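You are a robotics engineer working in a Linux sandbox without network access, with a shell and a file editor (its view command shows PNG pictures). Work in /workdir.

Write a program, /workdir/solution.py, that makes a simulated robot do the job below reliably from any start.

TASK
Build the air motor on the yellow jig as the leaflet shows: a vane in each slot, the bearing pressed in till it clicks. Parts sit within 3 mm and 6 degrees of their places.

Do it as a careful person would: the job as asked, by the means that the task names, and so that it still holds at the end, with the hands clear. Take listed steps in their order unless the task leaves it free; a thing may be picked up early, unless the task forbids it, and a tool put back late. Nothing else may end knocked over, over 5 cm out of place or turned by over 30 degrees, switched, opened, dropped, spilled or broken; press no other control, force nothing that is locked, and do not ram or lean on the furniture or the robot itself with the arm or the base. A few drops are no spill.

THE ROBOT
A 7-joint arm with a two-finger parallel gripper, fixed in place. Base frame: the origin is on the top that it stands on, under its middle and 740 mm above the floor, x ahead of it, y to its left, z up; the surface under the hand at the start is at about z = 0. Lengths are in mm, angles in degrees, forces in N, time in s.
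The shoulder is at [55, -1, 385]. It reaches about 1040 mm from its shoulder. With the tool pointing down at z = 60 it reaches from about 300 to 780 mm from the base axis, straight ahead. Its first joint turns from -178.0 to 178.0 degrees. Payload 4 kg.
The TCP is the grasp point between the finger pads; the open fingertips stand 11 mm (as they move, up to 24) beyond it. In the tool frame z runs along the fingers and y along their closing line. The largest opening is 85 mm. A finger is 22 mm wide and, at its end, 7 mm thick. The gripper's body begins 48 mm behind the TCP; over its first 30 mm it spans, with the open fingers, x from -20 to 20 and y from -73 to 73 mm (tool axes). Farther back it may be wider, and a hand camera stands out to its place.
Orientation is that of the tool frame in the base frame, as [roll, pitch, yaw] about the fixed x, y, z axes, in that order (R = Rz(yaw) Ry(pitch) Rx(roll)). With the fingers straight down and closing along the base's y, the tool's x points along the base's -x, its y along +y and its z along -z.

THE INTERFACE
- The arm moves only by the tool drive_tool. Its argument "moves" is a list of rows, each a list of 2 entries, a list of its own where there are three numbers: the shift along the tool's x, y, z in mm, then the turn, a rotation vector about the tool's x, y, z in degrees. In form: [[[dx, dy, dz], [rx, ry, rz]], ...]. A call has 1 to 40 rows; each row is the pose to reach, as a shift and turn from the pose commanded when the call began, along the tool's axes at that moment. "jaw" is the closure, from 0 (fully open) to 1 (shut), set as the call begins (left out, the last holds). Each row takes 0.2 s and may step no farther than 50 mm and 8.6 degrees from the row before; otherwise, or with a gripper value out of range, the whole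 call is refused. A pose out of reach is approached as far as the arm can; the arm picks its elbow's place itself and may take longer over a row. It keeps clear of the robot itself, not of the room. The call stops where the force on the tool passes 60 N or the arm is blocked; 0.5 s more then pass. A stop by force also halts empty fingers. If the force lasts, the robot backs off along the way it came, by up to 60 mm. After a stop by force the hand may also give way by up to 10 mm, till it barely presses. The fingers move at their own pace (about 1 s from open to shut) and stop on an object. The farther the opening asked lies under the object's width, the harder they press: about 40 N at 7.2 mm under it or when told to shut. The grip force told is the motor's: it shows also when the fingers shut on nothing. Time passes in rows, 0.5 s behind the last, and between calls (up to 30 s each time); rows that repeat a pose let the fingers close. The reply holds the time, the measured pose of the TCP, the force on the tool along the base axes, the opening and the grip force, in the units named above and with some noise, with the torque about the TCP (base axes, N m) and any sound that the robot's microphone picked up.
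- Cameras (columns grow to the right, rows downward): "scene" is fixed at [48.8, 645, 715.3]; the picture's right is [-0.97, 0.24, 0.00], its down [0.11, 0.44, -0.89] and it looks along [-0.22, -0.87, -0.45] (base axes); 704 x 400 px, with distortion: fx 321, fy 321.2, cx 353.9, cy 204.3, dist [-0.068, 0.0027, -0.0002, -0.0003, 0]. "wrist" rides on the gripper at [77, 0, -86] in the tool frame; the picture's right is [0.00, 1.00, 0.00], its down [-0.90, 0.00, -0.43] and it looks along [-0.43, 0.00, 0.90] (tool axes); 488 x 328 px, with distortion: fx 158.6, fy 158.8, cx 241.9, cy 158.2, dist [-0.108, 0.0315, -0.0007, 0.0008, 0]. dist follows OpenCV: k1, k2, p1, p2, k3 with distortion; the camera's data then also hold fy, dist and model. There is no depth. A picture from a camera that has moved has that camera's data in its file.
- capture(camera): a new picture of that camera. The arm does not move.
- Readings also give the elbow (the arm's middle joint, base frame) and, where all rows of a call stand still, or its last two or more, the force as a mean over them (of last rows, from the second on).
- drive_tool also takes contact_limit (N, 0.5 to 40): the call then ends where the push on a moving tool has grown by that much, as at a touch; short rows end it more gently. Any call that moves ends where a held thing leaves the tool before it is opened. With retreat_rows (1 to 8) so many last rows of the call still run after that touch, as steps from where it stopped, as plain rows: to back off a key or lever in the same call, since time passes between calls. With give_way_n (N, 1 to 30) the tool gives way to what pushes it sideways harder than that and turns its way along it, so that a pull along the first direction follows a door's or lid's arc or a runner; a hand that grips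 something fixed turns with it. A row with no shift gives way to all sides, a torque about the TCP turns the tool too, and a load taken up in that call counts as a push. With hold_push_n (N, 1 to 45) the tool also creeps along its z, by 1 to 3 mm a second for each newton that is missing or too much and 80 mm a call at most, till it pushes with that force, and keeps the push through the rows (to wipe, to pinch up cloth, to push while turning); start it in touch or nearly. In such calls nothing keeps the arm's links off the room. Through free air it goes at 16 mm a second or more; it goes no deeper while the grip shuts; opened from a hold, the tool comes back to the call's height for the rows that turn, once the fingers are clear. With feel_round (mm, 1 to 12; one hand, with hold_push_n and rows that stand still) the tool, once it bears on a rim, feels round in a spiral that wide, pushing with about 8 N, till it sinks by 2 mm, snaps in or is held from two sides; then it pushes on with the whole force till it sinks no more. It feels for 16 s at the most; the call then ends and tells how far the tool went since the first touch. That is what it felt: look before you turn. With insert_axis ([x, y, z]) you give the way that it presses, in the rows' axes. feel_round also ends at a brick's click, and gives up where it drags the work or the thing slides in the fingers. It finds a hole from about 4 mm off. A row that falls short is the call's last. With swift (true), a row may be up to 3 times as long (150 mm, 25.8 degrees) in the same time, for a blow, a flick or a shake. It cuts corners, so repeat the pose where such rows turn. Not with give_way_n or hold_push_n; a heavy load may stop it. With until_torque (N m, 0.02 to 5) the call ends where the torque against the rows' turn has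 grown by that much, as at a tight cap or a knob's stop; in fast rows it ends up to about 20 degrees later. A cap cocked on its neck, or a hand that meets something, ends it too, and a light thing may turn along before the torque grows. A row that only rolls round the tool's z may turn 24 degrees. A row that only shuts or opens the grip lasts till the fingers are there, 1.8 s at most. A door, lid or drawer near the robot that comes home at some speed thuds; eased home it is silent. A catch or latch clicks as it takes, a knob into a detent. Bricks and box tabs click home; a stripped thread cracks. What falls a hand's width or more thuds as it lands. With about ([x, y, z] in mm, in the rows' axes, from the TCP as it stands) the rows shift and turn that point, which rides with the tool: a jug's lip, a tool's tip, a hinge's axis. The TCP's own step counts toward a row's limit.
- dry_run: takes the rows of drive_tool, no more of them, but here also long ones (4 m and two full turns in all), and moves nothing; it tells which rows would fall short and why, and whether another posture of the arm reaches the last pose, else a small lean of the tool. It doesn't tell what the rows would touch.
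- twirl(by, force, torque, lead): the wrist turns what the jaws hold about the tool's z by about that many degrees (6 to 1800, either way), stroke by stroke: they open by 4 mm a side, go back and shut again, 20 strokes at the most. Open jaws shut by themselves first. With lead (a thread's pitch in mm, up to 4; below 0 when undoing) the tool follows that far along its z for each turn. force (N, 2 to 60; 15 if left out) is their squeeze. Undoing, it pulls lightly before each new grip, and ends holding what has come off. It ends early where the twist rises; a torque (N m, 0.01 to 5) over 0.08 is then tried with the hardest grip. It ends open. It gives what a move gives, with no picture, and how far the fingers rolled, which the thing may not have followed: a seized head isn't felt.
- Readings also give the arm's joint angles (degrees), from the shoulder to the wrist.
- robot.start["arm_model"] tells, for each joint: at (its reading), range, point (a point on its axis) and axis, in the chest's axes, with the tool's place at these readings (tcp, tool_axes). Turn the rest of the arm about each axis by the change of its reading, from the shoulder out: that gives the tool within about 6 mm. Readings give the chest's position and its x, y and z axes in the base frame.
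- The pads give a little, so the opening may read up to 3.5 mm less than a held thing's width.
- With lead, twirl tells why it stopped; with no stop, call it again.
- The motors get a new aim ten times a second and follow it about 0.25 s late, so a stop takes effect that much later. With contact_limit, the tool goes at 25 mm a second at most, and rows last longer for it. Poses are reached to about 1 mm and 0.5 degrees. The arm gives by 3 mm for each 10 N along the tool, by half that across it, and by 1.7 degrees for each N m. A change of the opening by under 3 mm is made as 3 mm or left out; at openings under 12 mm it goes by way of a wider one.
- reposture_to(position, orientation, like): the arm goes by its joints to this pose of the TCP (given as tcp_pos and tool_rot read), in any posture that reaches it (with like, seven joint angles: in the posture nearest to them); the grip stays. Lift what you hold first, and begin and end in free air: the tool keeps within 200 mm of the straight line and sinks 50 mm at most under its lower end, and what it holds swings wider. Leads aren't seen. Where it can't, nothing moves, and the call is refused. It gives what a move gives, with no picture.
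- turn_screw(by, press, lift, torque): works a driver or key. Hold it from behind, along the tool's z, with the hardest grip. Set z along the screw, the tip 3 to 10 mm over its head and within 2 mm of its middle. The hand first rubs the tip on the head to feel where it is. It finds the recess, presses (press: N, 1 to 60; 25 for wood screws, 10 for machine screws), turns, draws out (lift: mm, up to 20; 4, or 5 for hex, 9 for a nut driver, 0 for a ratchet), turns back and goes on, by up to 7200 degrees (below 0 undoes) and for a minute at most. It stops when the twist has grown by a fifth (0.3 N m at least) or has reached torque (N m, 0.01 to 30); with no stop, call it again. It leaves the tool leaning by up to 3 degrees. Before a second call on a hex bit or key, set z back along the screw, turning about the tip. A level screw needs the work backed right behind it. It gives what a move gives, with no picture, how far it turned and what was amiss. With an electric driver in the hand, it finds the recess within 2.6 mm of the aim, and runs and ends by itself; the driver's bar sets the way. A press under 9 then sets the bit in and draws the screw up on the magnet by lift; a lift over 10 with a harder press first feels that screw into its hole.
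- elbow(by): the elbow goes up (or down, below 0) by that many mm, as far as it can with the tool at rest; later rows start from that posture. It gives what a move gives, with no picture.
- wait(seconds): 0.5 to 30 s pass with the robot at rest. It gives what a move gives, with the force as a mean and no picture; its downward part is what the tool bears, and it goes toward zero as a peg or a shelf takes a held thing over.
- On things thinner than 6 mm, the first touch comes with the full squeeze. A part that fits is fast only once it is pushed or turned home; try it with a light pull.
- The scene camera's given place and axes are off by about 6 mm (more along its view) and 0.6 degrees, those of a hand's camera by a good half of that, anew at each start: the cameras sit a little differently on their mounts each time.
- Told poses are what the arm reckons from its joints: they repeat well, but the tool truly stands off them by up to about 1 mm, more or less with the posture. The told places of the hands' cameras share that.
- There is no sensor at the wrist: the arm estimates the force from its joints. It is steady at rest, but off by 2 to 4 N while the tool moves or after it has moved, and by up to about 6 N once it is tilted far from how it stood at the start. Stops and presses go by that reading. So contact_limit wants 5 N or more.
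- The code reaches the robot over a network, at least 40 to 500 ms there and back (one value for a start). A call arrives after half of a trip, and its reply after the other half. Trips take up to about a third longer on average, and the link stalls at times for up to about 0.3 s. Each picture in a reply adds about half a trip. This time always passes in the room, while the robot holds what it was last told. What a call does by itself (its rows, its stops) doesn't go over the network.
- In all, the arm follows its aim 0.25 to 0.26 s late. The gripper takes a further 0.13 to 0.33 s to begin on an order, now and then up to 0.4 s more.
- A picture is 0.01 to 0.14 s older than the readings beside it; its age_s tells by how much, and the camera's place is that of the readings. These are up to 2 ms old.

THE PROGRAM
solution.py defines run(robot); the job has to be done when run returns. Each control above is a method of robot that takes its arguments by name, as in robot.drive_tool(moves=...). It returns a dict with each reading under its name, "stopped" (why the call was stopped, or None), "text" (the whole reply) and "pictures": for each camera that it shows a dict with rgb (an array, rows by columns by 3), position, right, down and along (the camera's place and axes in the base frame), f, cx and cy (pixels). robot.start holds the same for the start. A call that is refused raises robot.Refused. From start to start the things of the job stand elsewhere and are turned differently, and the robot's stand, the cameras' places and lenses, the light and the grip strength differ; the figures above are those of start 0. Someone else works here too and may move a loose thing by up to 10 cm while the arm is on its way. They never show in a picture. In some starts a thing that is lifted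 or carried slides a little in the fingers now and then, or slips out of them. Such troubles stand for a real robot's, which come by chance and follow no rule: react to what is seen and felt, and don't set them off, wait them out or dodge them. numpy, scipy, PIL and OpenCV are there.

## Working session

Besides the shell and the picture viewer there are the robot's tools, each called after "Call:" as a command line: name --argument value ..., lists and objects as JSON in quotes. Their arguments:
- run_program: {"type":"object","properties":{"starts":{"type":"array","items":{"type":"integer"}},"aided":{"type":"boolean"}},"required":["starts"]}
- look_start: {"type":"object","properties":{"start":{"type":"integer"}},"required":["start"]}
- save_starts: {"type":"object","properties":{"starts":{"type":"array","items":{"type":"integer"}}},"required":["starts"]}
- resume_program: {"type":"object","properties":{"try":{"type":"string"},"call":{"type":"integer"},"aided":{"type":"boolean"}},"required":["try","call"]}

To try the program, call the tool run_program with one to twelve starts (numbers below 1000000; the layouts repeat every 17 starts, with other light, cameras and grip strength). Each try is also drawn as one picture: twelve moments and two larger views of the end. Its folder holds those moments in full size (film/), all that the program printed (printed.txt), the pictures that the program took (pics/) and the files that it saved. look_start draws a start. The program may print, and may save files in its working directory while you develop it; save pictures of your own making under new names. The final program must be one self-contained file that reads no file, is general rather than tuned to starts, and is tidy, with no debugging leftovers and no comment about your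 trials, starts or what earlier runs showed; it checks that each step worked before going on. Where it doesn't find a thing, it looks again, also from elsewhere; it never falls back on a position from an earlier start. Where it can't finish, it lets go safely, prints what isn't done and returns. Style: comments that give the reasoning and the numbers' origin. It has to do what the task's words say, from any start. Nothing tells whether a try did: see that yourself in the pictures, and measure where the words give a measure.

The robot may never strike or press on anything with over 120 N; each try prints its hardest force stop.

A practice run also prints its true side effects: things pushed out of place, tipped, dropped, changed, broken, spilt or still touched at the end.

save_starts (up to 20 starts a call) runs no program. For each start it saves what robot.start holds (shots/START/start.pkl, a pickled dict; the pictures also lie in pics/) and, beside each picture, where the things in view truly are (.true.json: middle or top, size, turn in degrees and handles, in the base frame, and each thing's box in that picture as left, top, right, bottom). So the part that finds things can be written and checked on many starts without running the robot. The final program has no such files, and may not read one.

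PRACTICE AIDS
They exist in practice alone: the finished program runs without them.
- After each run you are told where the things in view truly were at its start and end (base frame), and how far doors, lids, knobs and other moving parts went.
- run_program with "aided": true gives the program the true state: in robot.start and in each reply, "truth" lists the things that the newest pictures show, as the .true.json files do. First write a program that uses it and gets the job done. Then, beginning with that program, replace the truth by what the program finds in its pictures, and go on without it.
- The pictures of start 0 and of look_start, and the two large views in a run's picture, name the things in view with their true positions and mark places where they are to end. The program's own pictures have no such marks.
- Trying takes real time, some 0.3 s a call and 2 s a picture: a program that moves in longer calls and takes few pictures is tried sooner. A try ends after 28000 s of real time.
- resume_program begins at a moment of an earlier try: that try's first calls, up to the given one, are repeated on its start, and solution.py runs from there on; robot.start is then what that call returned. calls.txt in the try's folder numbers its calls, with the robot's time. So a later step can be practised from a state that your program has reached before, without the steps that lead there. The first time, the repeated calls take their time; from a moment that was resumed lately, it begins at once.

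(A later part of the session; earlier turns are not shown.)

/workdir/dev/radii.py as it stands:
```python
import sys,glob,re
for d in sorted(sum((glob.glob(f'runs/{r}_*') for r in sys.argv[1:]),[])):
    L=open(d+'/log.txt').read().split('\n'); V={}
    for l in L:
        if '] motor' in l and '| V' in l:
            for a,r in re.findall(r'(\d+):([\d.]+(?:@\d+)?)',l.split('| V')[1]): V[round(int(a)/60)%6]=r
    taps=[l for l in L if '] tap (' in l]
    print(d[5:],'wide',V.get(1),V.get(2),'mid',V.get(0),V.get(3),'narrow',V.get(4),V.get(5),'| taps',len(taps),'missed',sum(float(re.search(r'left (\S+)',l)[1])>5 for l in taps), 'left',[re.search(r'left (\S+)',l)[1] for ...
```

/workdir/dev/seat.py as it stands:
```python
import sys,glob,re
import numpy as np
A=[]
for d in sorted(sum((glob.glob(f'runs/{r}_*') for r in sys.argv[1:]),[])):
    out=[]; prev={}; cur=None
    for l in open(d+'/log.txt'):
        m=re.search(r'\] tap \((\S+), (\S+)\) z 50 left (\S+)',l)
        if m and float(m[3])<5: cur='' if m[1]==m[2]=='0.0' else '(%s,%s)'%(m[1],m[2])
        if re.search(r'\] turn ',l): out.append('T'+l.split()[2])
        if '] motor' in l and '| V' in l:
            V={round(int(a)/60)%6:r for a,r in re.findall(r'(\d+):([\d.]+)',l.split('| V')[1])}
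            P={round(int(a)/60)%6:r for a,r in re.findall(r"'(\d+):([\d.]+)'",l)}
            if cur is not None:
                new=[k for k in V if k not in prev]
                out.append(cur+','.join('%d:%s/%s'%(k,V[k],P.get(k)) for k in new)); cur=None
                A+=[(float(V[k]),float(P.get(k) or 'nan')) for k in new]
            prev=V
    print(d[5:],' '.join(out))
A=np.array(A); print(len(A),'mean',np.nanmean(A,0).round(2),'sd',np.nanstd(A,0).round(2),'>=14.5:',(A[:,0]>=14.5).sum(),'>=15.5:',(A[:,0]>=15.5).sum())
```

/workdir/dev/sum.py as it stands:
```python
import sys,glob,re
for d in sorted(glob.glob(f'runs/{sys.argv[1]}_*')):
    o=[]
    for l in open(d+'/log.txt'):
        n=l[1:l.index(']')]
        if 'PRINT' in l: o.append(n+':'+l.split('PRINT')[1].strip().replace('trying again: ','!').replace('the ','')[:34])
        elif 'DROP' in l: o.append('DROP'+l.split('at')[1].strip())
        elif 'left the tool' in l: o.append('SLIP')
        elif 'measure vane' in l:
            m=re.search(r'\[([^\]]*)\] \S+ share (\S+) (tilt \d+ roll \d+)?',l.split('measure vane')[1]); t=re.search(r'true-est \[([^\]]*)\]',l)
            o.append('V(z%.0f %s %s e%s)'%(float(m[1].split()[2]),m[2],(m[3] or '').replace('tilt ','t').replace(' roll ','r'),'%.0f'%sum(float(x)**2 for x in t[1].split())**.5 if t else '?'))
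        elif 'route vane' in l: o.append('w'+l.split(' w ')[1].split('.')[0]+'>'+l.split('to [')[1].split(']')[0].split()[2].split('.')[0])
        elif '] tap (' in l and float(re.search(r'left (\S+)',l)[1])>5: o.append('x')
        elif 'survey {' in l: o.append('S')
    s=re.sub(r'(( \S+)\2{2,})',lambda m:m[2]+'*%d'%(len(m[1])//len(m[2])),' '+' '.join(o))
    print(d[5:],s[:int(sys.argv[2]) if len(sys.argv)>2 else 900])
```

Call:
run_program --starts '[43,44,45,46,47,48,49,50,51,52]' --aided true

```text
start 43: the program ran to its end; ended at 911 s after 384 calls; force stops 0; side effects: none; picture: runs/043_start43/film.png
truly, at the start (base frame, mm): slotted rotor middle [591.0, -278.0, 18.0], turned -124.0 degrees; motor cylinder middle [362.0, -192.0, 19.0], turned 38.0 degrees; fibre vane middle [507.0, -423.0, 25.0], turned 78.0 degrees; fibre vane middle [543.0, -430.0, 25.0], turned 78.0 degrees; fibre vane middle [578.0, -438.0, 25.0], turned 78.0 degrees; fibre vane middle [613.0, -445.0, 25.0], turned 78.0 degrees; fibre vane middle [648.0, -453.0, 25.0], turned 78.0 degrees; fibre vane middle [684.0, -460.0, 25.0], turned 78.0 degrees; end plate middle [504.0, -118.0, 8.0], turned 16.0 degrees; rotor bearing middle [695.0, -311.0, 4.0], turned 74.0 degrees; vane rack middle [596.0, -441.0, 10.0], turned -12.0 degrees
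truly, at the end (base frame, mm): slotted rotor middle [488.0, -220.0, 58.0], turned 14.0 degrees; motor cylinder middle [488.0, -219.0, 61.0], turned -45.0 degrees; end plate middle [488.0, -220.0, 88.0], turned -45.0 degrees; rotor bearing middle [488.0, -220.0, 92.0], turned 74.0 degrees; rotor block middle [389.0, -35.0, 15.0], turned -45.0 degrees; vane rack middle [595.0, -441.0, 10.0], turned -12.0 degrees; leaflet middle [742.0, -25.0, 133.0], turned -40.0 degrees
The motor is built.

start 44: the program ran to its end; ended at 614 s after 283 calls; force stops 0; side effects: none; picture: runs/043_start44/film.png
truly, at the start (base frame, mm): slotted rotor middle [335.0, -148.0, 38.0], turned 55.0 degrees; motor cylinder middle [436.0, -39.0, 19.0], turned -163.0 degrees; fibre vane middle [350.0, -279.0, 25.0], turned 73.0 degrees; fibre vane middle [385.0, -289.0, 25.0], turned 73.0 degrees; fibre vane middle [419.0, -300.0, 25.0], turned 73.0 degrees; fibre vane middle [453.0, -310.0, 25.0], turned 73.0 degrees; fibre vane middle [488.0, -321.0, 25.0], turned 73.0 degrees; fibre vane middle [522.0, -331.0, 25.0], turned 73.0 degrees; end plate middle [563.0, -155.0, 8.0], turned 38.0 degrees; rotor bearing middle [668.0, -355.0, 4.0], turned -27.0 degrees; vane rack middle [436.0, -305.0, 10.0], turned -17.0 degrees
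truly, at the end (base frame, mm): slotted rotor middle [417.0, -148.0, 58.0], turned -44.0 degrees; motor cylinder middle [417.0, -148.0, 61.0], turned -45.0 degrees; end plate middle [417.0, -149.0, 88.0], turned -44.0 degrees; rotor bearing middle [417.0, -149.0, 92.0], turned -16.0 degrees; vane rack middle [436.0, -305.0, 10.0], turned -17.0 degrees; rotor block middle [318.0, 35.0, 15.0], turned -45.0 degrees; leaflet middle [705.0, 39.0, 133.0], turned -43.0 degrees
The motor is built.

start 45: the program ran to its end; ended at 731 s after 269 calls; force stops 0; side effects: none; picture: runs/043_start45/film.png
truly, at the start (base frame, mm): slotted rotor middle [451.0, 175.0, 38.0], turned 68.0 degrees; motor cylinder middle [291.0, -107.0, 19.0], turned -58.0 degrees; fibre vane middle [590.0, -10.0, 25.0], turned 90.0 degrees; fibre vane middle [626.0, -10.0, 25.0], turned 90.0 degrees; fibre vane middle [662.0, -10.0, 25.0], turned 90.0 degrees; fibre vane middle [698.0, -10.0, 25.0], turned 90.0 degrees; fibre vane middle [734.0, -10.0, 25.0], turned 90.0 degrees; fibre vane middle [770.0, -10.0, 25.0], turned 90.0 degrees; end plate middle [792.0, 176.0, 8.0], turned -160.0 degrees; rotor bearing middle [668.0, -120.0, 4.0], turned 109.0 degrees; vane rack middle [680.0, -10.0, 10.0], turned 0.0 degrees
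truly, at the end (base frame, mm): slotted rotor middle [450.0, 40.0, 58.0], turned 123.0 degrees; motor cylinder middle [450.0, 40.0, 61.0], turned 0.0 degrees; end plate middle [450.0, 40.0, 88.0], turned 1.0 degrees; rotor bearing middle [450.0, 40.0, 92.0], turned 117.0 degrees; rotor block middle [250.0, 100.0, 15.0], turned 0.0 degrees; vane rack middle [679.0, -10.0, 10.0], turned 0.0 degrees; leaflet middle [501.0, 369.0, 133.0], turned 4.0 degrees
The motor is built.

start 46: the program ran to its end; ended at 899 s after 341 calls; force stops 0; side effects: none; picture: runs/043_start46/film.png
truly, at the start (base frame, mm): slotted rotor middle [597.0, -254.0, 38.0], turned 72.0 degrees; motor cylinder middle [273.0, -223.0, 19.0], turned -160.0 degrees; fibre vane middle [511.0, -388.0, 25.0], turned 55.0 degrees; fibre vane middle [541.0, -408.0, 25.0], turned 55.0 degrees; fibre vane middle [570.0, -429.0, 25.0], turned 55.0 degrees; fibre vane middle [600.0, -449.0, 25.0], turned 55.0 degrees; fibre vane middle [630.0, -470.0, 25.0], turned 55.0 degrees; fibre vane middle [659.0, -490.0, 25.0], turned 55.0 degrees; end plate middle [484.0, -317.0, 8.0], turned -133.0 degrees; rotor bearing middle [413.0, -400.0, 4.0], turned -133.0 degrees; leaflet middle [629.0, -4.0, 133.0], turned -48.0 degrees; rotor block middle [318.0, -35.0, 15.0], turned -45.0 degrees
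truly, at the end (base frame, mm): slotted rotor middle [418.0, -219.0, 58.0], turned -46.0 degrees; motor cylinder middle [417.0, -219.0, 61.0], turned -43.0 degrees; end plate middle [418.0, -219.0, 88.0], turned -45.0 degrees; rotor bearing middle [418.0, -219.0, 92.0], turned -109.0 degrees; rotor block middle [318.0, -35.0, 15.0], turned -45.0 degrees; leaflet middle [629.0, -4.0, 133.0], turned -48.0 degrees; vane rack middle [585.0, -439.0, 10.0], turned -35.0 degrees
The motor is built.

start 47: the program ran to its end; ended at 569 s after 235 calls; force stops 0; side effects: none; picture: runs/043_start47/film.png
truly, at the start (base frame, mm): slotted rotor middle [294.0, 76.0, 38.0], turned -33.0 degrees; motor cylinder middle [303.0, -163.0, 19.0], turned -140.0 degrees; fibre vane middle [488.0, -244.0, 25.0], turned 69.0 degrees; fibre vane middle [521.0, -257.0, 25.0], turned 69.0 degrees; fibre vane middle [555.0, -270.0, 25.0], turned 69.0 degrees; fibre vane middle [588.0, -283.0, 25.0], turned 69.0 degrees; fibre vane middle [622.0, -296.0, 25.0], turned 69.0 degrees; fibre vane middle [655.0, -310.0, 25.0], turned 69.0 degrees; end plate middle [512.0, -488.0, 8.0], turned -67.0 degrees; rotor bearing middle [778.0, -220.0, 4.0], turned 103.0 degrees; leaflet middle [681.0, 70.0, 133.0], turned -31.0 degrees; rotor block middle [389.0, 35.0, 15.0], turned -45.0 degrees
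truly, at the end (base frame, mm): slotted rotor middle [488.0, -148.0, 58.0], turned -45.0 degrees; motor cylinder middle [488.0, -148.0, 61.0], turned -44.0 degrees; end plate middle [488.0, -149.0, 88.0], turned -44.0 degrees; rotor bearing middle [488.0, -149.0, 92.0], turned 85.0 degrees; vane rack middle [571.0, -277.0, 10.0], turned -21.0 degrees; rotor block middle [389.0, 35.0, 15.0], turned -45.0 degrees; leaflet middle [681.0, 70.0, 133.0], turned -31.0 degrees
The motor is built.

start 48: the program ran to its end; ended at 570 s after 258 calls; force stops 0; side effects: none; picture: runs/043_start48/film.png
truly, at the start (base frame, mm): slotted rotor middle [571.0, -203.0, 38.0], turned -47.0 degrees; motor cylinder middle [478.0, -27.0, 19.0], turned 165.0 degrees; fibre vane middle [378.0, -304.0, 25.0], turned 19.0 degrees; fibre vane middle [390.0, -338.0, 25.0], turned 19.0 degrees; fibre vane middle [401.0, -372.0, 25.0], turned 19.0 degrees; fibre vane middle [413.0, -406.0, 25.0], turned 19.0 degrees; fibre vane middle [425.0, -440.0, 25.0], turned 19.0 degrees; fibre vane middle [437.0, -474.0, 25.0], turned 19.0 degrees; end plate middle [725.0, -509.0, 8.0], turned 166.0 degrees; rotor bearing middle [679.0, -372.0, 4.0], turned 90.0 degrees; leaflet middle [649.0, 75.0, 133.0], turned -39.0 degrees; rotor block middle [354.0, 0.0, 15.0], turned -45.0 degrees; vane rack middle [407.0, -389.0, 10.0], turned -71.0 degrees
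truly, at the end (base frame, mm): slotted rotor middle [453.0, -184.0, 58.0], turned 16.0 degrees; motor cylinder middle [453.0, -183.0, 61.0], turned -45.0 degrees; end plate middle [453.0, -184.0, 88.0], turned -44.0 degrees; rotor bearing middle [453.0, -184.0, 92.0], turned 84.0 degrees; rotor block middle [354.0, 0.0, 15.0], turned -45.0 degrees; vane rack middle [407.0, -390.0, 10.0], turned -71.0 degrees; leaflet middle [649.0, 75.0, 133.0], turned -39.0 degrees
The motor is built.

start 49: the program ran to its end; ended at 573 s after 235 calls; force stops 0; side effects: none; picture: runs/043_start49/film.png
truly, at the start (base frame, mm): slotted rotor middle [303.0, 390.0, 38.0], turned -64.0 degrees; motor cylinder middle [468.0, 94.0, 19.0], turned 133.0 degrees; end plate middle [637.0, 566.0, 8.0], turned -26.0 degrees; rotor bearing middle [270.0, 325.0, 4.0], turned -164.0 degrees; leaflet middle [123.0, 521.0, 133.0], turned 44.0 degrees; rotor block middle [177.0, 177.0, 15.0], turned 45.0 degrees; vane rack middle [553.0, 228.0, 10.0], turned 25.0 degrees
truly, at the end (base frame, mm): slotted rotor middle [361.0, 276.0, 58.0], turned 167.0 degrees; motor cylinder middle [361.0, 276.0, 61.0], turned 44.0 degrees; end plate middle [361.0, 276.0, 88.0], turned 44.0 degrees; rotor bearing middle [361.0, 276.0, 92.0], turned -164.0 degrees; vane rack middle [553.0, 227.0, 10.0], turned 25.0 degrees; rotor block middle [177.0, 177.0, 15.0], turned 45.0 degrees; leaflet middle [123.0, 521.0, 133.0], turned 44.0 degrees
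The motor is built.

start 50: the program ran to its end; ended at 604 s after 266 calls; force stops 0; side effects: none; picture: runs/043_start50/film.png
truly, at the start (base frame, mm): slotted rotor middle [408.0, -248.0, 38.0], turned -111.0 degrees; motor cylinder middle [371.0, -131.0, 19.0], turned -104.0 degrees; end plate middle [646.0, -67.0, 8.0], turned 38.0 degrees; rotor bearing middle [542.0, -476.0, 4.0], turned -69.0 degrees
truly, at the end (base frame, mm): slotted rotor middle [524.0, -184.0, 58.0], turned -43.0 degrees; motor cylinder middle [523.0, -184.0, 61.0], turned -45.0 degrees; end plate middle [524.0, -184.0, 88.0], turned -46.0 degrees; rotor bearing middle [524.0, -184.0, 92.0], turned -37.0 degrees; rotor block middle [424.0, 0.0, 15.0], turned -45.0 degrees; vane rack middle [650.0, -363.0, 10.0], turned -41.0 degrees; leaflet middle [819.0, -4.0, 133.0], turned -44.0 degrees
The motor is built.

start 51: the program ran to its end; ended at 978 s after 396 calls; force stops 0; side effects: none; picture: runs/043_start51/film.png
truly, at the start (base frame, mm): slotted rotor middle [591.0, -326.0, 38.0], turned -67.0 degrees; motor cylinder middle [387.0, -353.0, 19.0], turned 144.0 degrees; end plate middle [528.0, -187.0, 8.0], turned -117.0 degrees; rotor bearing middle [443.0, -565.0, 4.0], turned -164.0 degrees; rotor block middle [354.0, -71.0, 15.0], turned -45.0 degrees
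truly, at the end (base frame, mm): slotted rotor middle [452.0, -255.0, 58.0], turned 14.0 degrees; motor cylinder middle [453.0, -254.0, 61.0], turned -45.0 degrees; end plate middle [453.0, -255.0, 88.0], turned -46.0 degrees; rotor bearing middle [453.0, -255.0, 92.0], turned -150.0 degrees; rotor block middle [354.0, -71.0, 15.0], turned -45.0 degrees; leaflet middle [705.0, -115.0, 133.0], turned -41.0 degrees; vane rack middle [610.0, -470.0, 10.0], turned -48.0 degrees
The motor is built.

start 52: the program ran to its end; ended at 535 s after 235 calls; force stops 0; side effects: none; picture: runs/043_start52/film.png
truly, at the start (base frame, mm): slotted rotor middle [381.0, -291.0, 38.0], turned -26.0 degrees; motor cylinder middle [483.0, 52.0, 19.0], turned -14.0 degrees; fibre vane middle [565.0, -343.0, 25.0], turned 73.0 degrees; end plate middle [542.0, -484.0, 8.0], turned 125.0 degrees; rotor bearing middle [483.0, -285.0, 4.0], turned -175.0 degrees
truly, at the end (base frame, mm): slotted rotor middle [452.0, -184.0, 58.0], turned 74.0 degrees; motor cylinder middle [453.0, -184.0, 61.0], turned -45.0 degrees; end plate middle [453.0, -184.0, 88.0], turned -45.0 degrees; rotor bearing middle [453.0, -184.0, 92.0], turned -158.0 degrees; rotor block middle [354.0, 0.0, 15.0], turned -45.0 degrees; vane rack middle [651.0, -369.0, 10.0], turned -17.0 degrees; leaflet middle [755.0, 4.0, 133.0], turned -45.0 degrees
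The motor is built.
```

```bash
cd /workdir && python3 dev/seat.py 043; python3 dev/radii.py 043; python3 dev/sum.py 043 | cut -c1-220 | head -150
```

```text
043_start43 Tfirst 2:13.6/13.7 1:13.3/13.7 3:13.5/13.4 Tfirst Tfirst
043_start44 Tfirst Tfirst 1:13.3/13.4 2:14.6/15.2 T-182 T-9 1:12.6/13.4 2:13.3/13.7 0:14.1/13.4 3:12.7/12.9 Tfirst Tfirst
043_start45 Tfirst Thover Thover Thover Tfirst 1:13.0/12.9 2:13.6/13.2 0:13.0/12.9 3:14.0/13.2 Tfirst Tfirst
043_start46 Tfirst Tfirst Thover 2:12.6/13.4 1:15.5/14.9 T-180 1:12.6/12.9 T-4 2:13.6/13.9 3:14.1/14.2 0:14.1/13.4 Tfirst Tfirst
043_start47 Tfirst Tfirst 1:12.6/12.7 2:13.3/13.9 0:12.7/12.4 3:14.1/13.4 Tfirst Tfirst
043_start48 Tfirst Tfirst 1:12.4/13.2 2:13.6/13.7 0:12.7/12.7 3:12.7/13.2 Tfirst Tfirst
043_start49 Tfirst Tfirst 1:12.6/12.9 2:13.3/13.4 0:15.6/15.2 3:14.1/13.4 T-60 3:13.5/13.4 Tfirst Tfirst
043_start50 Tfirst Tfirst 1:13.3/13.2 2:12.4/13.2 0:15.6/14.9 3:14.1/14.7 Tfirst Tfirst
043_start51 Tfirst Thover Thover Tfirst T4 1:12.6/13.2 (0.0,-0.8)2:13.3/13.9 0:12.7/12.9 3:14.1/13.9 Tfirst Tfirst
043_start52 Tfirst Tfirst 2:13.3/13.4 1:12.6/13.2 0:13.5/13.2 3:14.1/14.2 Tfirst Tfirst
44 mean [13.45 13.52] sd [0.81 0.65] >=14.5: 4 >=15.5: 3
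043_start43 wide 13.6 14.6 mid 12.7 14.1 narrow 12.4 13.6 | taps 7 missed 0 left []
043_start44 wide 12.4 13.3 mid 14.1 12.7 narrow 13.6 14.3 | taps 6 missed 0 left []
043_start45 wide 13.0 13.6 mid 13.0 14.0 narrow 14.8 13.9 | taps 6 missed 0 left []
043_start46 wide 14.3 13.9 mid 14.1 13.5 narrow 13.6 13.3 | taps 8 missed 0 left []
043_start47 wide 12.6 13.3 mid 12.7 14.1 narrow 14.3 13.3 | taps 6 missed 0 left []
043_start48 wide 13.6 14.6 mid 12.7 13.5 narrow 12.4 13.3 | taps 6 missed 0 left []
043_start49 wide 14.9 15.3 mid 13.5 13.5 narrow 13.6 13.3 | taps 6 missed 0 left []
043_start50 wide 13.6 13.3 mid 14.9 14.1 narrow 13.3 12.4 | taps 6 missed 0 left []
043_start51 wide 13.6 14.6 mid 12.0 14.9 narrow 13.3 12.4 | taps 10 missed 2 left []
043_start52 wide 13.6 13.6 mid 13.5 14.1 narrow 13.3 13.3 | taps 6 missed 0 left []
043_start43  S w3>49 SLIP 31:!stopped in row 14: held thing lef V(z13 0.47 t90r90 e57) S V(z2 0.95 t90r0 e1) w10>109 w3>49*3 SLIP 61:!stopped in row 14: held thing lef V(z20 0.33 t90r0 e45) S V(z10 0.83 t90r0 e2) w10>109
043_start44  S w3>49*6 SLIP 63:!fingers didn't shut on bearing S 78:The motor is built.
043_start45  S 22:!rotor doesn't go in SLIP 24:!stopped in row 6: held thing left w3>49*4 w10>71 w10>71 69:The motor is built.
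043_start46  S w3>49 w3>49 SLIP 35:!stopped in row 5: held thing left V(z25 0.79  e0) w3>49*3 w10>6 V(z25 1.05  e0) w3>49 w10>6 V(z25 0.91  e0) w3>49 88:The motor is built.
043_start47  S w3>49*4 w10>71 w10>71 64:The motor is built.
043_start48  S w3>49*4 w10>71 w10>71 54:!fingers didn't shut on end plate S 74:The motor is built.
043_start49  S w3>49*5 w10>71 64:The motor is built.
043_start50  S w3>49*4 w10>71 w10>71 54:!fingers didn't shut on end plate S SLIP 74:The motor is built.
043_start51  S w3>49 w3>49 SLIP 38:!stopped in row 10: held thing lef V(z25 0.25  e37) S V(z2 0.82 t90r0 e1) w38>1 V(z2 0.86 t90r0 e1) w10>71 w3>49 x w10>6 V(z25 1.12  e1) w3>49 w10>6 V(z25 0.99  e1) w3>49 w10>71 x 105:T
043_start52  S w3>49*4 w10>71 w10>71 63:The motor is built.
```

```bash
cd /workdir && wc src/*.py && cat dev/final.sh && cat dev/mk.sh
```

```text
   191    939   6757 src/10_head.py
   277   1792  13775 src/20_view.py
    94    641   4705 src/30_jig.py
   104    729   5718 src/35_parts.py
   217   1613  11234 src/36_kinds.py
    98    652   5605 src/37_chart.py
   201   1256  10354 src/40_arm.py
    56    374   2956 src/50_setup.py
   282   2183  16480 src/60_bench.py
   452   2839  23820 src/70_job.py
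  1972  13018 101404 total
#!/bin/bash
# final build: no dev lines, no hook
cd /workdir; cat src/[1-8]*.py | grep -v '# dev$' > solution.py; python3 -m py_compile solution.py && echo built final; grep -n 'log(\|truth\|# dev' solution.py
#!/bin/bash
# usage: mk.sh [experiment file]  -> solution.py with dev hooks
cd /workdir; cat src/[1-8]*.py dev/hook.py $1 > solution.py; python3 -m py_compile solution.py && echo built
```

```bash
cd /workdir && cat src/10_head.py src/20_view.py src/30_jig.py
```

```text
"""Builds the air motor on the yellow jig, in the leaflet's order: rotor, cylinder,
six vanes, end plate, bearing.

Everything is found with the hand camera. Its mount is off by several millimetres,
so it is first calibrated on the jig. Parts are then measured by fitting their edges,
on the bench and again in the fingers, and each one is felt into place.
Lengths are in mm, angles in degrees, forces in N.
"""
from collections import namedtuple
from contextlib import suppress
from dataclasses import dataclass
from functools import lru_cache

import cv2
import numpy as np
from scipy import ndimage
from scipy.spatial.transform import Rotation

# The jig, measured by touch and from close pictures. Its x runs along the base plate,
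# its y to the back of the bench; the dowel pin stands in front, on the label's side.
JIG_HALF = (65.3, 42.2)
JIG_BASE_TOP = 8.0
JIG_FLOOR = 42.0            # the grey plate that the motor stands on
JIG_RIM_TOP, JIG_RIM_R = 47.0, 33.0
PIN_AT, PIN_TOP = 23.0, 92.0

# The parts, from close pictures. Each has its origin in the middle of its underside,
# z up and, if it has a dowel hole, that hole at y = -PIN_AT like the jig's pin.
ROTOR_R, PINION_LEN, ROTOR_FACE, ROTOR_LEN = 17.7, 22.0, 60.0, 76.0
SLOT_WIDTH, SHAFT_R, PINION_R = 4.0, 5.0, 6.3
SHAFT_MIDDLE = (ROTOR_FACE + ROTOR_LEN) / 2
CYLINDER_R, CYLINDER_LEN, BORE_R, BORE_SHIFT = 27.0, 38.0, 21.0, 2.4
PLATE_R, BOSS_R, PLATE_FLANGE, PLATE_LEN = 27.0, 16.4, 7.0, 15.0
BEARING_R, BEARING_LEN = 13.0, 8.0
VANE_WIDTH, VANE_THICK, VANE_LEN = 10.0, 3.0, 38.0
VANE_PLACE = 12.7           # a vane's middle from the rotor's axis, when flush with its side
RACK_HALF, RACK_TOP, RACK_PITCH, RACK_FLOOR = (110.0, 20.0), 19.0, 36.0, 6.0
BLOCK_HALF, BLOCK_TOP = (40.0, 35.0), 29.0      # a wooden block that the job doesn't need
MOTOR_FACE = JIG_FLOOR + CYLINDER_LEN   # top of rotor body, vanes and cylinder when home
MOTOR_TOP = JIG_FLOOR - PINION_LEN + ROTOR_LEN

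# The robot, from its description and its arm model.
STAND_R = 125.0             # its round foot, from pictures
JAW_SPAN = 85.0
FINGER_HALF = 11.0
CAMERA_AT = np.array([77.0, 0.0, -86.0])
CAMERA_AXES = np.array([[0.0, 1.0, 0.0], [-0.9023, 0.0, -0.431], [-0.431, 0.0, 0.9023]])

ORIGIN, UP = np.zeros(3), np.array([0.0, 0.0, 1.0])


class Stuck(Exception):
    """The job can't go on; the message says what was seen or felt."""


class Trouble(Stuck):
    """A step did not work out, but may be tried again."""


class Missed(Trouble):
    """The fingers didn't get hold of a part."""


# ---------------------------------------------------------------- geometry

def turn(axis, angle):
    return Rotation.from_euler(axis, angle, degrees=True).as_matrix()


def rotation(vector):
    return Rotation.from_rotvec(vector, degrees=True).as_matrix()


def rotation_vector(matrix):
    return Rotation.from_matrix(matrix).as_rotvec(degrees=True)


def wrap(angle, period=360.0):
    return (angle + period / 2) % period - period / 2


def towards(angle):
    """Level unit vector(s) at a compass angle about z."""
    a = np.radians(angle)
    return np.stack([np.cos(a), np.sin(a), np.zeros_like(a)], -1)


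def bearing_of(vector):
    return float(np.degrees(np.arctan2(vector[1], vector[0])))


def apart(a, b):
    """Level distance between two points."""
    return float(np.hypot(a[0] - b[0], a[1] - b[1]))


class Pose:
    """A place p and axes R; `a @ b` chains poses, `a(points)` maps points."""

    def __init__(self, p=(0.0, 0.0, 0.0), R=np.eye(3)):
        self.p, self.R = np.array(p, float), R

    def __matmul__(self, other):
        return Pose(self.p + self.R @ other.p, self.R @ other.R)

    def __call__(self, points):
        return np.asarray(points, float) @ self.R.T + self.p

    def inverse(self):
        return Pose(-self.R.T @ self.p, self.R.T)

    def shifted(self, by):
        return Pose(self.p + by, self.R)

    def at_height(self, z):
        return Pose([self.p[0], self.p[1], z], self.R)

    def swung(self, vector, pivot):
        """Turned by a rotation vector in the base axes, about one of its own points."""
        return Pose(self(pivot), rotation(vector) @ self.R) @ Pose(-pivot)

    @property
    def yaw(self):
        return bearing_of(self.R[:, 0])


def differ(a, b, shift, angle):
    """Whether two poses are more than this shift or this angle apart."""
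    return np.linalg.norm(a.p - b.p) > shift or np.linalg.norm(rotation_vector(a.R.T @ b.R)) > angle


def standing(x, y, z, yaw=0.0):
    return Pose([x, y, z], turn("z", yaw))


def lying(point, along, direction, roll, pitch=0.0):
    """A part on its side, its top end pointing in that compass direction. The point is
    on its axis, `along` from its underside."""
    axes = turn("z", direction) @ turn("y", 90.0 - pitch) @ turn("z", roll)
    return Pose(point - along * axes[:, 2], axes)


def is_upright(pose):
    return pose.R[2, 2] > 0.999


def is_lying(pose):
    return abs(pose.R[2, 2]) < 0.5


def is_overturned(pose):
    return pose.R[2, 2] < -0.5


def hand(p, heading, tilt=0.0):
    """The tool pointing down, its camera looking towards `heading`. A positive tilt,
    about the closing line, leans the wrist that way and brings the camera over the TCP."""
    return Pose(p, turn("z", heading) @ turn("y", tilt) @ np.diag([-1.0, 1.0, -1.0]))


def heading_and_tilt(pose):
    heading = bearing_of(pose.R[:, 1]) - 90.0
    fingers = pose.R[:, 2]
    return heading, float(np.degrees(np.arctan2(-fingers @ towards(heading), -fingers[2])))


def tip_reach(opening):
    """How far the fingertips stand beyond the TCP. They swing on 57 mm links;
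    the curve matches touches on the bench at five openings to 0.2 mm."""
    swing = np.arcsin((opening / 2 - 5.4) / 57.15)
    return 24.3 - 57.15 * (1 - np.cos(swing)) * 0.975


def hand_boxes(opening):
    """The gripper as boxes (low corner, high corner) in the tool frame: its body, and on
    each side the fingertip, the finger, its knuckle and the outer link that bulges above it."""
    half, tip = opening / 2, tip_reach(opening)
    boxes = [((-20, -40, -78), (20, 40, -48)), ((-38, -42, -110), (38, 42, -72))]
    for low, high in (((-FINGER_HALF, half, tip - 10), (FINGER_HALF, half + 7, tip)),
                      ((-FINGER_HALF, half, tip - 38), (FINGER_HALF, half + 14, tip - 10)),
                      ((-18, half, -60), (18, half + 32, tip - 36)),
                      ((-12, half, -100), (12, 66 + half / 5, -42))):
        boxes.append((low, high))
        boxes.append(((low[0], -high[1], low[2]), (high[0], -low[1], high[2])))
    return boxes


def corners(low, high):
    return np.array([[x, y, z] for x in (low[0], high[0]) for y in (low[1], high[1])
                     for z in (low[2], high[2])], float)


# ---------------------------------------------------------------- pictures

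def channels_of(colours):
    r, g, b = np.moveaxis(colours, -1, 0)
    return {"r": r, "b": b, "grey": (r + g + b) / 3,
            "yellow": np.minimum(r, g) - b, "red": r - g, "warm": r - b, "cool": 1.5 * b - r}


class View:
    """A picture of the hand camera with the tool's pose at that moment."""

    def __init__(self, picture, tcp, opening, mount):
        axes = np.array([picture["right"], picture["down"], picture["along"]], float)
        # The camera's axes are told with more decimals than the tool's angles.
        self.tool = Pose(tcp, Rotation.from_matrix(axes.T @ CAMERA_AXES).as_matrix())
        self.opening = opening
        self.focal = np.array([picture["f"], picture["fy"]], float)
        self.centre = np.array([picture["cx"], picture["cy"]], float)
        self.dist = np.array(picture["dist"], float)
        self.rgb = picture["rgb"].astype(np.float32)
        self.set_mount(mount)
        # Most of what lies straight under the camera is bench. Scaling each colour to make
        # that a grey of 100 takes out the exposure and the colour cast.
        eye = self.camera().p
        grid = np.linspace(-0.8, 0.8, 40) * eye[2]
        pixels = self.project([[eye[0] + x, eye[1] + y, 0.0] for x in grid for y in grid])
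        columns, rows = np.int32(pixels[self.shows(pixels)]).T
        colours = self.rgb[rows, columns]
        usual = np.abs(np.log((colours + 1) / (np.median(colours, 0) + 1))).max(1).argsort()
        bench = np.median(colours[usual[:len(usual) // 2]], 0)
        self.colours = np.float32(self.rgb * (100.0 / np.maximum(bench, 20.0)))
        self.channels = channels_of(self.colours)

    def set_mount(self, mount):
        """Takes the mount's error (shift and turn in the tool frame) into account
        and works out which pixels the gripper hides."""
        self.mount = np.array(mount, float)
        self.clear = np.ones(self.rgb.shape[:2], np.uint8)
        self.clear[:3] = self.clear[-3:] = self.clear[:, :3] = self.clear[:, -3:] = 0
        for low, high in hand_boxes(self.opening):
            self.ignore(self.tool(corners(low, high)))

    def ignore(self, points):
        """Strikes out the pixels of what lies between these points."""
        pixels = self.project(points).clip(-2000, 2000)
        cv2.fillConvexPoly(self.clear, cv2.convexHull(np.int32(pixels.round())), 0)

    def camera(self, mount=None):
        mount = self.mount if mount is None else mount
        return self.tool @ Pose(CAMERA_AT + mount[:3], rotation(mount[3:]) @ CAMERA_AXES.T)

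    def project(self, points, mount=None):
        camera = self.camera(mount)
        q = (np.asarray(points, float) - camera.p) @ camera.R
        # Points behind the camera are sent far outside the picture.
        depth = np.maximum(q[..., 2], 0.2 * np.hypot(q[..., 0], q[..., 1]) + 1e-6)
        x, y = q[..., 0] / depth, q[..., 1] / depth
        k1, k2, p1, p2, k3 = self.dist
        r2 = x * x + y * y
        radial = 1 + r2 * (k1 + r2 * (k2 + r2 * k3))
        return np.stack([x * radial + 2 * p1 * x * y + p2 * (r2 + 2 * x * x),
                         y * radial + 2 * p2 * x * y + p1 * (r2 + 2 * y * y)],
                        -1) * self.focal + self.centre

    def on_level(self, pixels, z):
        """The points at height z that these pixels show."""
        matrix = np.array([[self.focal[0], 0, self.centre[0]],
                           [0, self.focal[1], self.centre[1]], [0, 0, 1]])
        flat = cv2.undistortPointsIter(np.asarray(pixels, float).reshape(-1, 1, 2), matrix,
                                       self.dist, None, None, (3, 40, 1e-8)).reshape(-1, 2)
        camera = self.camera()
        rays = np.c_[flat, np.ones(len(flat))] @ camera.R.T
        return camera.p + rays * ((z - camera.p[2]) / np.minimum(rays[:, 2], -1e-3))[:, None]

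    def sample(self, channel, pixels, order=1):
        return ndimage.map_coordinates(self.channels[channel], [pixels[..., 1], pixels[..., 0]],
                                       order=order, mode="nearest")

    def shows(self, pixels):
        return ndimage.map_coordinates(self.clear, [pixels[..., 1], pixels[..., 0]], order=0) > 0

    def values(self, channel, points):
        """The channel at these points of the room; NaN where the picture doesn't show them."""
        pixels = self.project(points)
        return np.where(self.shows(pixels), self.sample(channel, pixels), np.nan)


# An edge of a model: its points, the unit vectors across and along it, the channel it shows
# in, whether that channel rises (1) or falls (-1) across it or does either (0), and a rule
# `seen(points, across, eye)` for which points a camera at `eye` sees (all in the model's frame).
Edge = namedtuple("Edge", "points across along channel sign seen")
FEWEST_POINTS = 30      # a model that shows fewer edge points than this scores less


def always(points, across, eye):
    return np.ones(len(points), bool)


def overhead(points, across, eye):
    """The camera is at least 27 degrees over the face; seen flatter, its edges run together."""
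    return eye[2] - points[:, 2] > 0.45 * np.linalg.norm(eye - points, axis=1)


def facing(points, across, eye):
    """The edge's outside is turned to the camera."""
    return ((eye - points) * across).sum(1) > 0


def turned_away(points, across, eye):
    return ~facing(points, across, eye)


def grazing(points, across, eye):
    """The line of sight touches a round side here, to within 3 degrees."""
    sight = (eye - points)[:, :2]
    return np.abs((sight * across[:, :2]).sum(1)) < 0.053 * np.linalg.norm(sight, axis=1)


def outline(points, across, eye):
    """Of the two faces of a box that meet at the edge, the camera sees just one."""
    return np.where(across == 0, 1.0, across * (eye - points)).prod(1) < 0


def ring(radius, z, channel, sign, seen=always, centre=(0.0, 0.0)):
    count = int(np.clip(3 * radius, 14, 60))
    across = towards(np.arange(count) * 360.0 / count)
    return Edge(radius * across + [centre[0], centre[1], z], across, np.cross(UP, across),
                channel, sign, seen)


def line(start, end, across, count, channel, sign, seen=always):
    start, end = np.array(start, float), np.array(end, float)
    along = (end - start) / np.linalg.norm(end - start)
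    return Edge(np.linspace(start, end, count), np.tile(np.array(across, float), (count, 1)),
                np.tile(along, (count, 1)), channel, sign, seen)


def joined(edges):
    """Edges of the same kind as one."""
    return Edge(*(np.vstack([edge[k] for edge in edges]) for k in range(3)), *edges[0][3:])


def flank(radius, low, high, channel, sign):
    """The two straight sides of an upright cylinder's outline."""
    return joined([line(radius * out + low * UP, radius * out + high * UP, out,
                        int((high - low) / 3) + 2, channel, sign, grazing)
                   for out in towards(np.arange(0.0, 360.0, 6.0))])


def frame(half_x, half_y, z, channel, spacing, centre=(0.0, 0.0)):
    """The sides of a level rectangle that stands out in the channel."""
    half, sides = np.array([half_x, half_y, 0.0]), []
    for out in towards(np.arange(0.0, 360.0, 90.0)):
        middle, run = [centre[0], centre[1], z] + out * half, 0.75 * np.cross(UP, out) * half
        sides.append(line(middle - run, middle + run, out,
                          int(2 * np.linalg.norm(run) / spacing) + 1, channel, -1))
    return joined(sides)


def box(half_x, half_y, height, channel, spacing):
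    """The outline of an upright box that stands out in the channel."""
    half, edges = np.array([half_x, half_y, height / 2]), []
    for along in np.eye(3):
        for s, t in ((1, 1), (1, -1), (-1, 1), (-1, -1)):
            out = s * np.roll(along, 1) + t * np.roll(along, 2)
            middle, run = (UP + out) * half, 0.75 * along * half
            edges.append(line(middle - run, middle + run, out,
                              int(2 * np.linalg.norm(run) / spacing) + 1, channel, -1, outline))
    return joined(edges)


def edge_in_view(view, edge, pose):
    """An edge's pixels, their unit normals in the picture, and which of them can be seen."""
    pixels = view.project(pose(edge.points))
    along = view.project(pose(edge.points + 0.1 * edge.along)) - pixels
    across = view.project(pose(edge.points + 0.1 * edge.across)) - pixels
    normals = along[:, ::-1] * [1, -1] / (np.linalg.norm(along, axis=1, keepdims=True) + 1e-12)
    normals *= np.where((normals * across).sum(1) < 0, -1, 1)[:, None]
    eye = pose.inverse()(view.camera().p)
    seen = (edge.seen(edge.points, edge.across, eye)
            & view.shows(pixels + 1.5 * normals) & view.shows(pixels - 1.5 * normals))
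    return pixels, normals, seen


def edge_strength(view, model, pose, shifts, span=1.0):
    """How well the model's edges show when it is moved by each of the shifts: the mean
    step over 2 * span pixels. The root keeps a few very strong steps from deciding."""
    total, count = np.zeros(len(shifts)), 0
    for edge in model:
        _, normals, seen = edge_in_view(view, edge, pose)
        pixels = view.project(pose(edge.points[seen])[None] + shifts[:, None])
        step = (view.sample(edge.channel, pixels + span * normals[seen])
                - view.sample(edge.channel, pixels - span * normals[seen]))
        step = step * edge.sign if edge.sign else np.abs(step)
        total += (np.sign(step) * np.sqrt(np.abs(step)) * view.shows(pixels)).sum(1)
        count += seen.sum()
    return total / max(count, FEWEST_POINTS)


def scan(views, model, poses, reach, step, span=1.0, axes=np.eye(3)[:2]):
    """The best of these poses, each shifted by up to `reach` along two axes, and its strength."""
    offsets = np.arange(-reach, reach + step / 2, step)
    shifts = np.array([[u, v] for u in offsets for v in offsets]) @ axes
    best, best_strength = None, -np.inf
    for pose in poses:
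        strength = np.mean([edge_strength(view, model, pose, shifts, span) for view in views], 0)
        if strength.max() > best_strength:
            best, best_strength = pose.shifted(shifts[strength.argmax()]), strength.max()
    return best, float(best_strength)


def find_edges(view, model, pose, width):
    """Looks for the steepest step within `width` pixels across each visible edge point.
    Gives the model points that found one, its place and normal, and how many were tried."""
    offsets = np.arange(-width - 0.5, width + 0.51, 0.25)
    found, tried = [], 0
    for edge in model:
        pixels, normals, seen = edge_in_view(view, edge, pose)
        points, pixels, normals = edge.points[seen], pixels[seen], normals[seen]
        tried += len(points)
        profile = view.sample(edge.channel, pixels[:, None] + offsets[:, None] * normals[:, None])
        slope = profile[:, 4:] - profile[:, :-4]       # over one pixel
        slope = slope * edge.sign if edge.sign else np.abs(slope)
        peak = slope.argmax(1)
        top = slope.max(1, keepdims=True)
        # The middle of the peak's upper half is steadier than its very top.
        near = np.abs(np.arange(slope.shape[1]) - peak[:, None]) <= 4
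        weight = np.maximum(slope - 0.6 * top, 0) * near + 1e-9
        offset = (weight * offsets[2:-2]).sum(1) / weight.sum(1)
        good = (peak > 0) & (peak < slope.shape[1] - 1) & (top[:, 0] > 4.0)    # above the grain
        found.append(np.c_[points, pixels + offset[:, None] * normals, normals][good])
    found = np.vstack(found)
    return found[:, :3], found[:, 3:5], found[:, 5:], tried


def solve(misses, start, prior, spread):
    """Robust Gauss-Newton: makes misses(x), in pixels, small while x stays within about
    `spread` of `prior`. Edges are found to about 0.3 pixel; larger misses count less."""
    x, spread = np.array(start, float), np.array(spread, float)
    for _ in range(6):
        miss = misses(x)
        slopes = np.stack([(misses(x + 0.01 * unit) - miss) / 0.01 for unit in np.eye(len(x))], 1)
        weight = 1 / (0.4 ** 2 + miss ** 2)
        x -= np.linalg.solve((slopes.T * weight) @ slopes + np.diag(spread ** -2.0),
                             (slopes.T * weight) @ miss + (x - prior) / spread ** 2)
    return x


def fit(views, model, pose_of, spread, widths=(2.5, 1.5, 1.2)):
    """Fits pose_of(x), from x = 0, to the views' edges. Gives the pose and the share of
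    the visible edge points that have a step within 0.7 pixel of them."""
    x = prior = np.zeros(len(spread))
    for width in widths:
        found = [find_edges(view, model, pose_of(x), width) for view in views]

        def misses(y):
            pose = pose_of(y)
            return np.concatenate([((view.project(pose(points)) - pixels) * normals).sum(1)
                                   for view, (points, pixels, normals, _) in zip(views, found)])
        x = solve(misses, x, prior, spread)
    tried = max(sum(f[3] for f in found), FEWEST_POINTS * len(views))
    return pose_of(x), float((np.abs(misses(x)) < 0.7).sum() / tried)


def fit_standing(views, model, pose, rise=0.01, spin=10.0, widths=(2.5, 1.5, 1.2)):
    """Fits the place and yaw of a thing that keeps its lean; `rise` and `spin` are how far
    its height and its yaw may be off."""
    return fit(views, model, lambda x: Pose(pose.p + x[:3], turn("z", x[3]) @ pose.R),
               (5.0, 5.0, rise, spin), widths)


def fit_free(views, model, pose, pivot, shift=(5.0, 5.0, 5.0), swing=(10.0, 10.0, 10.0)):
    """Fits shifts along the thing's own axes, and turns about them at the height `pivot`."""
    lever = Pose(pivot * UP)
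    return fit(views, model, lambda x: pose @ lever @ Pose(x[:3], rotation(x[3:])) @ lever.inverse(),
               np.r_[shift, swing])

# ---------------------------------------------------------------- the jig

def jig_model():
    """The jig's edges, at the places where close pictures from all sides put them."""
    def beside_cup(points, across, eye):
        seen = turned_away(points, across, eye)
        for z in (20.0, 33.0, JIG_RIM_TOP):
            sight = points + (eye - points) * (z - points[:, 2:]) / (eye[2] - points[:, 2:])
            seen &= np.hypot(sight[:, 0], sight[:, 1]) > JIG_RIM_R + 3
        return seen

    def against_bench(points, across, eye):
        behind = points + (points - eye) * (points[:, 2:] - JIG_BASE_TOP) / (eye[2] - points[:, 2:])
        return turned_away(points, across, eye) & (np.abs(behind[:, :2]) > np.add(JIG_HALF, 3)).any(1)

    a, b = JIG_HALF
    z = JIG_BASE_TOP - 2.0      # the paint ends under a 2 mm bevel
    model = []
    for channel in ("yellow", "r"):
        for s in (-1, 1):
            model.append(line((s * a, -0.9 * b, z), (s * a, 0.9 * b, z), (s, 0, 0), 12, channel, -1, beside_cup))
            model.append(line((-0.9 * a, s * b, z), (0.9 * a, s * b, z), (0, s, 0), 18, channel, -1, beside_cup))
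    return model + [ring(32.9, JIG_RIM_TOP, "r", -1, against_bench),
                    ring(27.6, JIG_RIM_TOP - 1.3, "yellow", 1, facing),
                    ring(26.7, JIG_FLOOR + 1.2, "b", -1, turned_away),
                    ring(6.8, JIG_FLOOR - 0.3, "b", 1)]


JIG = jig_model()


def blobs(mask, least):
    """The pixels (column, row) of each connected patch with at least so many of them."""
    labels, count = ndimage.label(mask, np.ones((3, 3)))
    patches = [np.argwhere(labels[box] == k + 1)[:, ::-1] + [box[1].start, box[0].start]
               for k, box in enumerate(ndimage.find_objects(labels, count))]
    return [patch for patch in patches if len(patch) >= least]


def spot_jig(view):
    """The jig's rough pose (its yaw only up to a half turn) and how well it shows.
    The leaflet's drawings of it lose, as they are darker than the paper around them."""
    best = None, 0.0
    yellow = (view.channels["yellow"] > 0.4 * view.channels["r"]) & (view.channels["r"] > 90)
    for patch in blobs(yellow & (view.clear > 0), 60):
        points = view.on_level(patch, 20.0)
        middle = points.mean(0)
        if not 40 < np.ptp(points[:, :2], axis=0).max() < 260 or apart(middle, (0, 0)) > 900:
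            continue
        poses = [standing(middle[0], middle[1], 0.0, yaw) for yaw in range(0, 180, 10)]
        pose, _ = scan([view], JIG, poses, 30.0, 5.0, span=2.0)
        poses = [standing(*pose.p, pose.yaw + d) for d in (-6, -3, 0, 3, 6)]
        best = max(best, scan([view], JIG, poses, 6.0, 1.5, span=1.5), key=lambda found: found[1])
    return best


def calibrate(views, jig):
    """Solves for the jig's pose and the camera mount's error together, from views that
    look at the jig from several sides. Gives both and the share of edge points that fit."""
    def pose_of(x):
        return standing(jig.p[0] + x[6], jig.p[1] + x[7], 0.0, jig.yaw + x[8])

    # Until the mount is known, each view needs its own fit to pick the right edges.
    poses = []
    for view in views:
        rough = [standing(jig.p[0], jig.p[1], z, jig.yaw) for z in (-8, -4, 0, 4, 8)]
        poses.append(fit_standing([view], JIG, scan([view], JIG, rough, 18.0, 1.5, 1.5)[0], rise=8.0)[0])
    x = np.r_[views[0].mount, 0.0, 0.0, 0.0]
    for width in (2.0, 1.5, 1.2):
        found = [find_edges(view, JIG, pose, width) for view, pose in zip(views, poses)]

        def misses(y):
            pose = pose_of(y)
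            return np.concatenate([((view.project(pose(points), y[:6]) - pixels) * normals).sum(1)
                                   for view, (points, pixels, normals, _) in zip(views, found)])
        for _ in range(2):
            x = solve(misses, x, np.zeros(9), (6, 6, 6, 0.4, 0.4, 0.4, 30, 30, 10))
        for view in views:
            view.set_mount(x[:6])
        poses = [pose_of(x)] * len(views)
    return pose_of(x), x[:6], float((np.abs(misses(x)) < 0.7).sum() / sum(f[3] for f in found))


def label_to_front(views, jig):
    """Settles the jig's half turn by its white label, which lies on the pin's side."""
    label = np.array([[x, y, JIG_BASE_TOP] for x in range(-18, 19, 3) for y in (-39.0, -36.5)])
    whiteness = []
    for half_turn in (0.0, 180.0):
        pose = standing(*jig.p, jig.yaw + half_turn)
        values = np.ravel([view.values("b", pose(label)) for view in views])
        # The cup hides the label in some views, so only the brighter values count.
        whiteness.append(np.nanpercentile(values, 80))
    return standing(*jig.p, jig.yaw + 180.0 * int(whiteness[1] > whiteness[0]))
```

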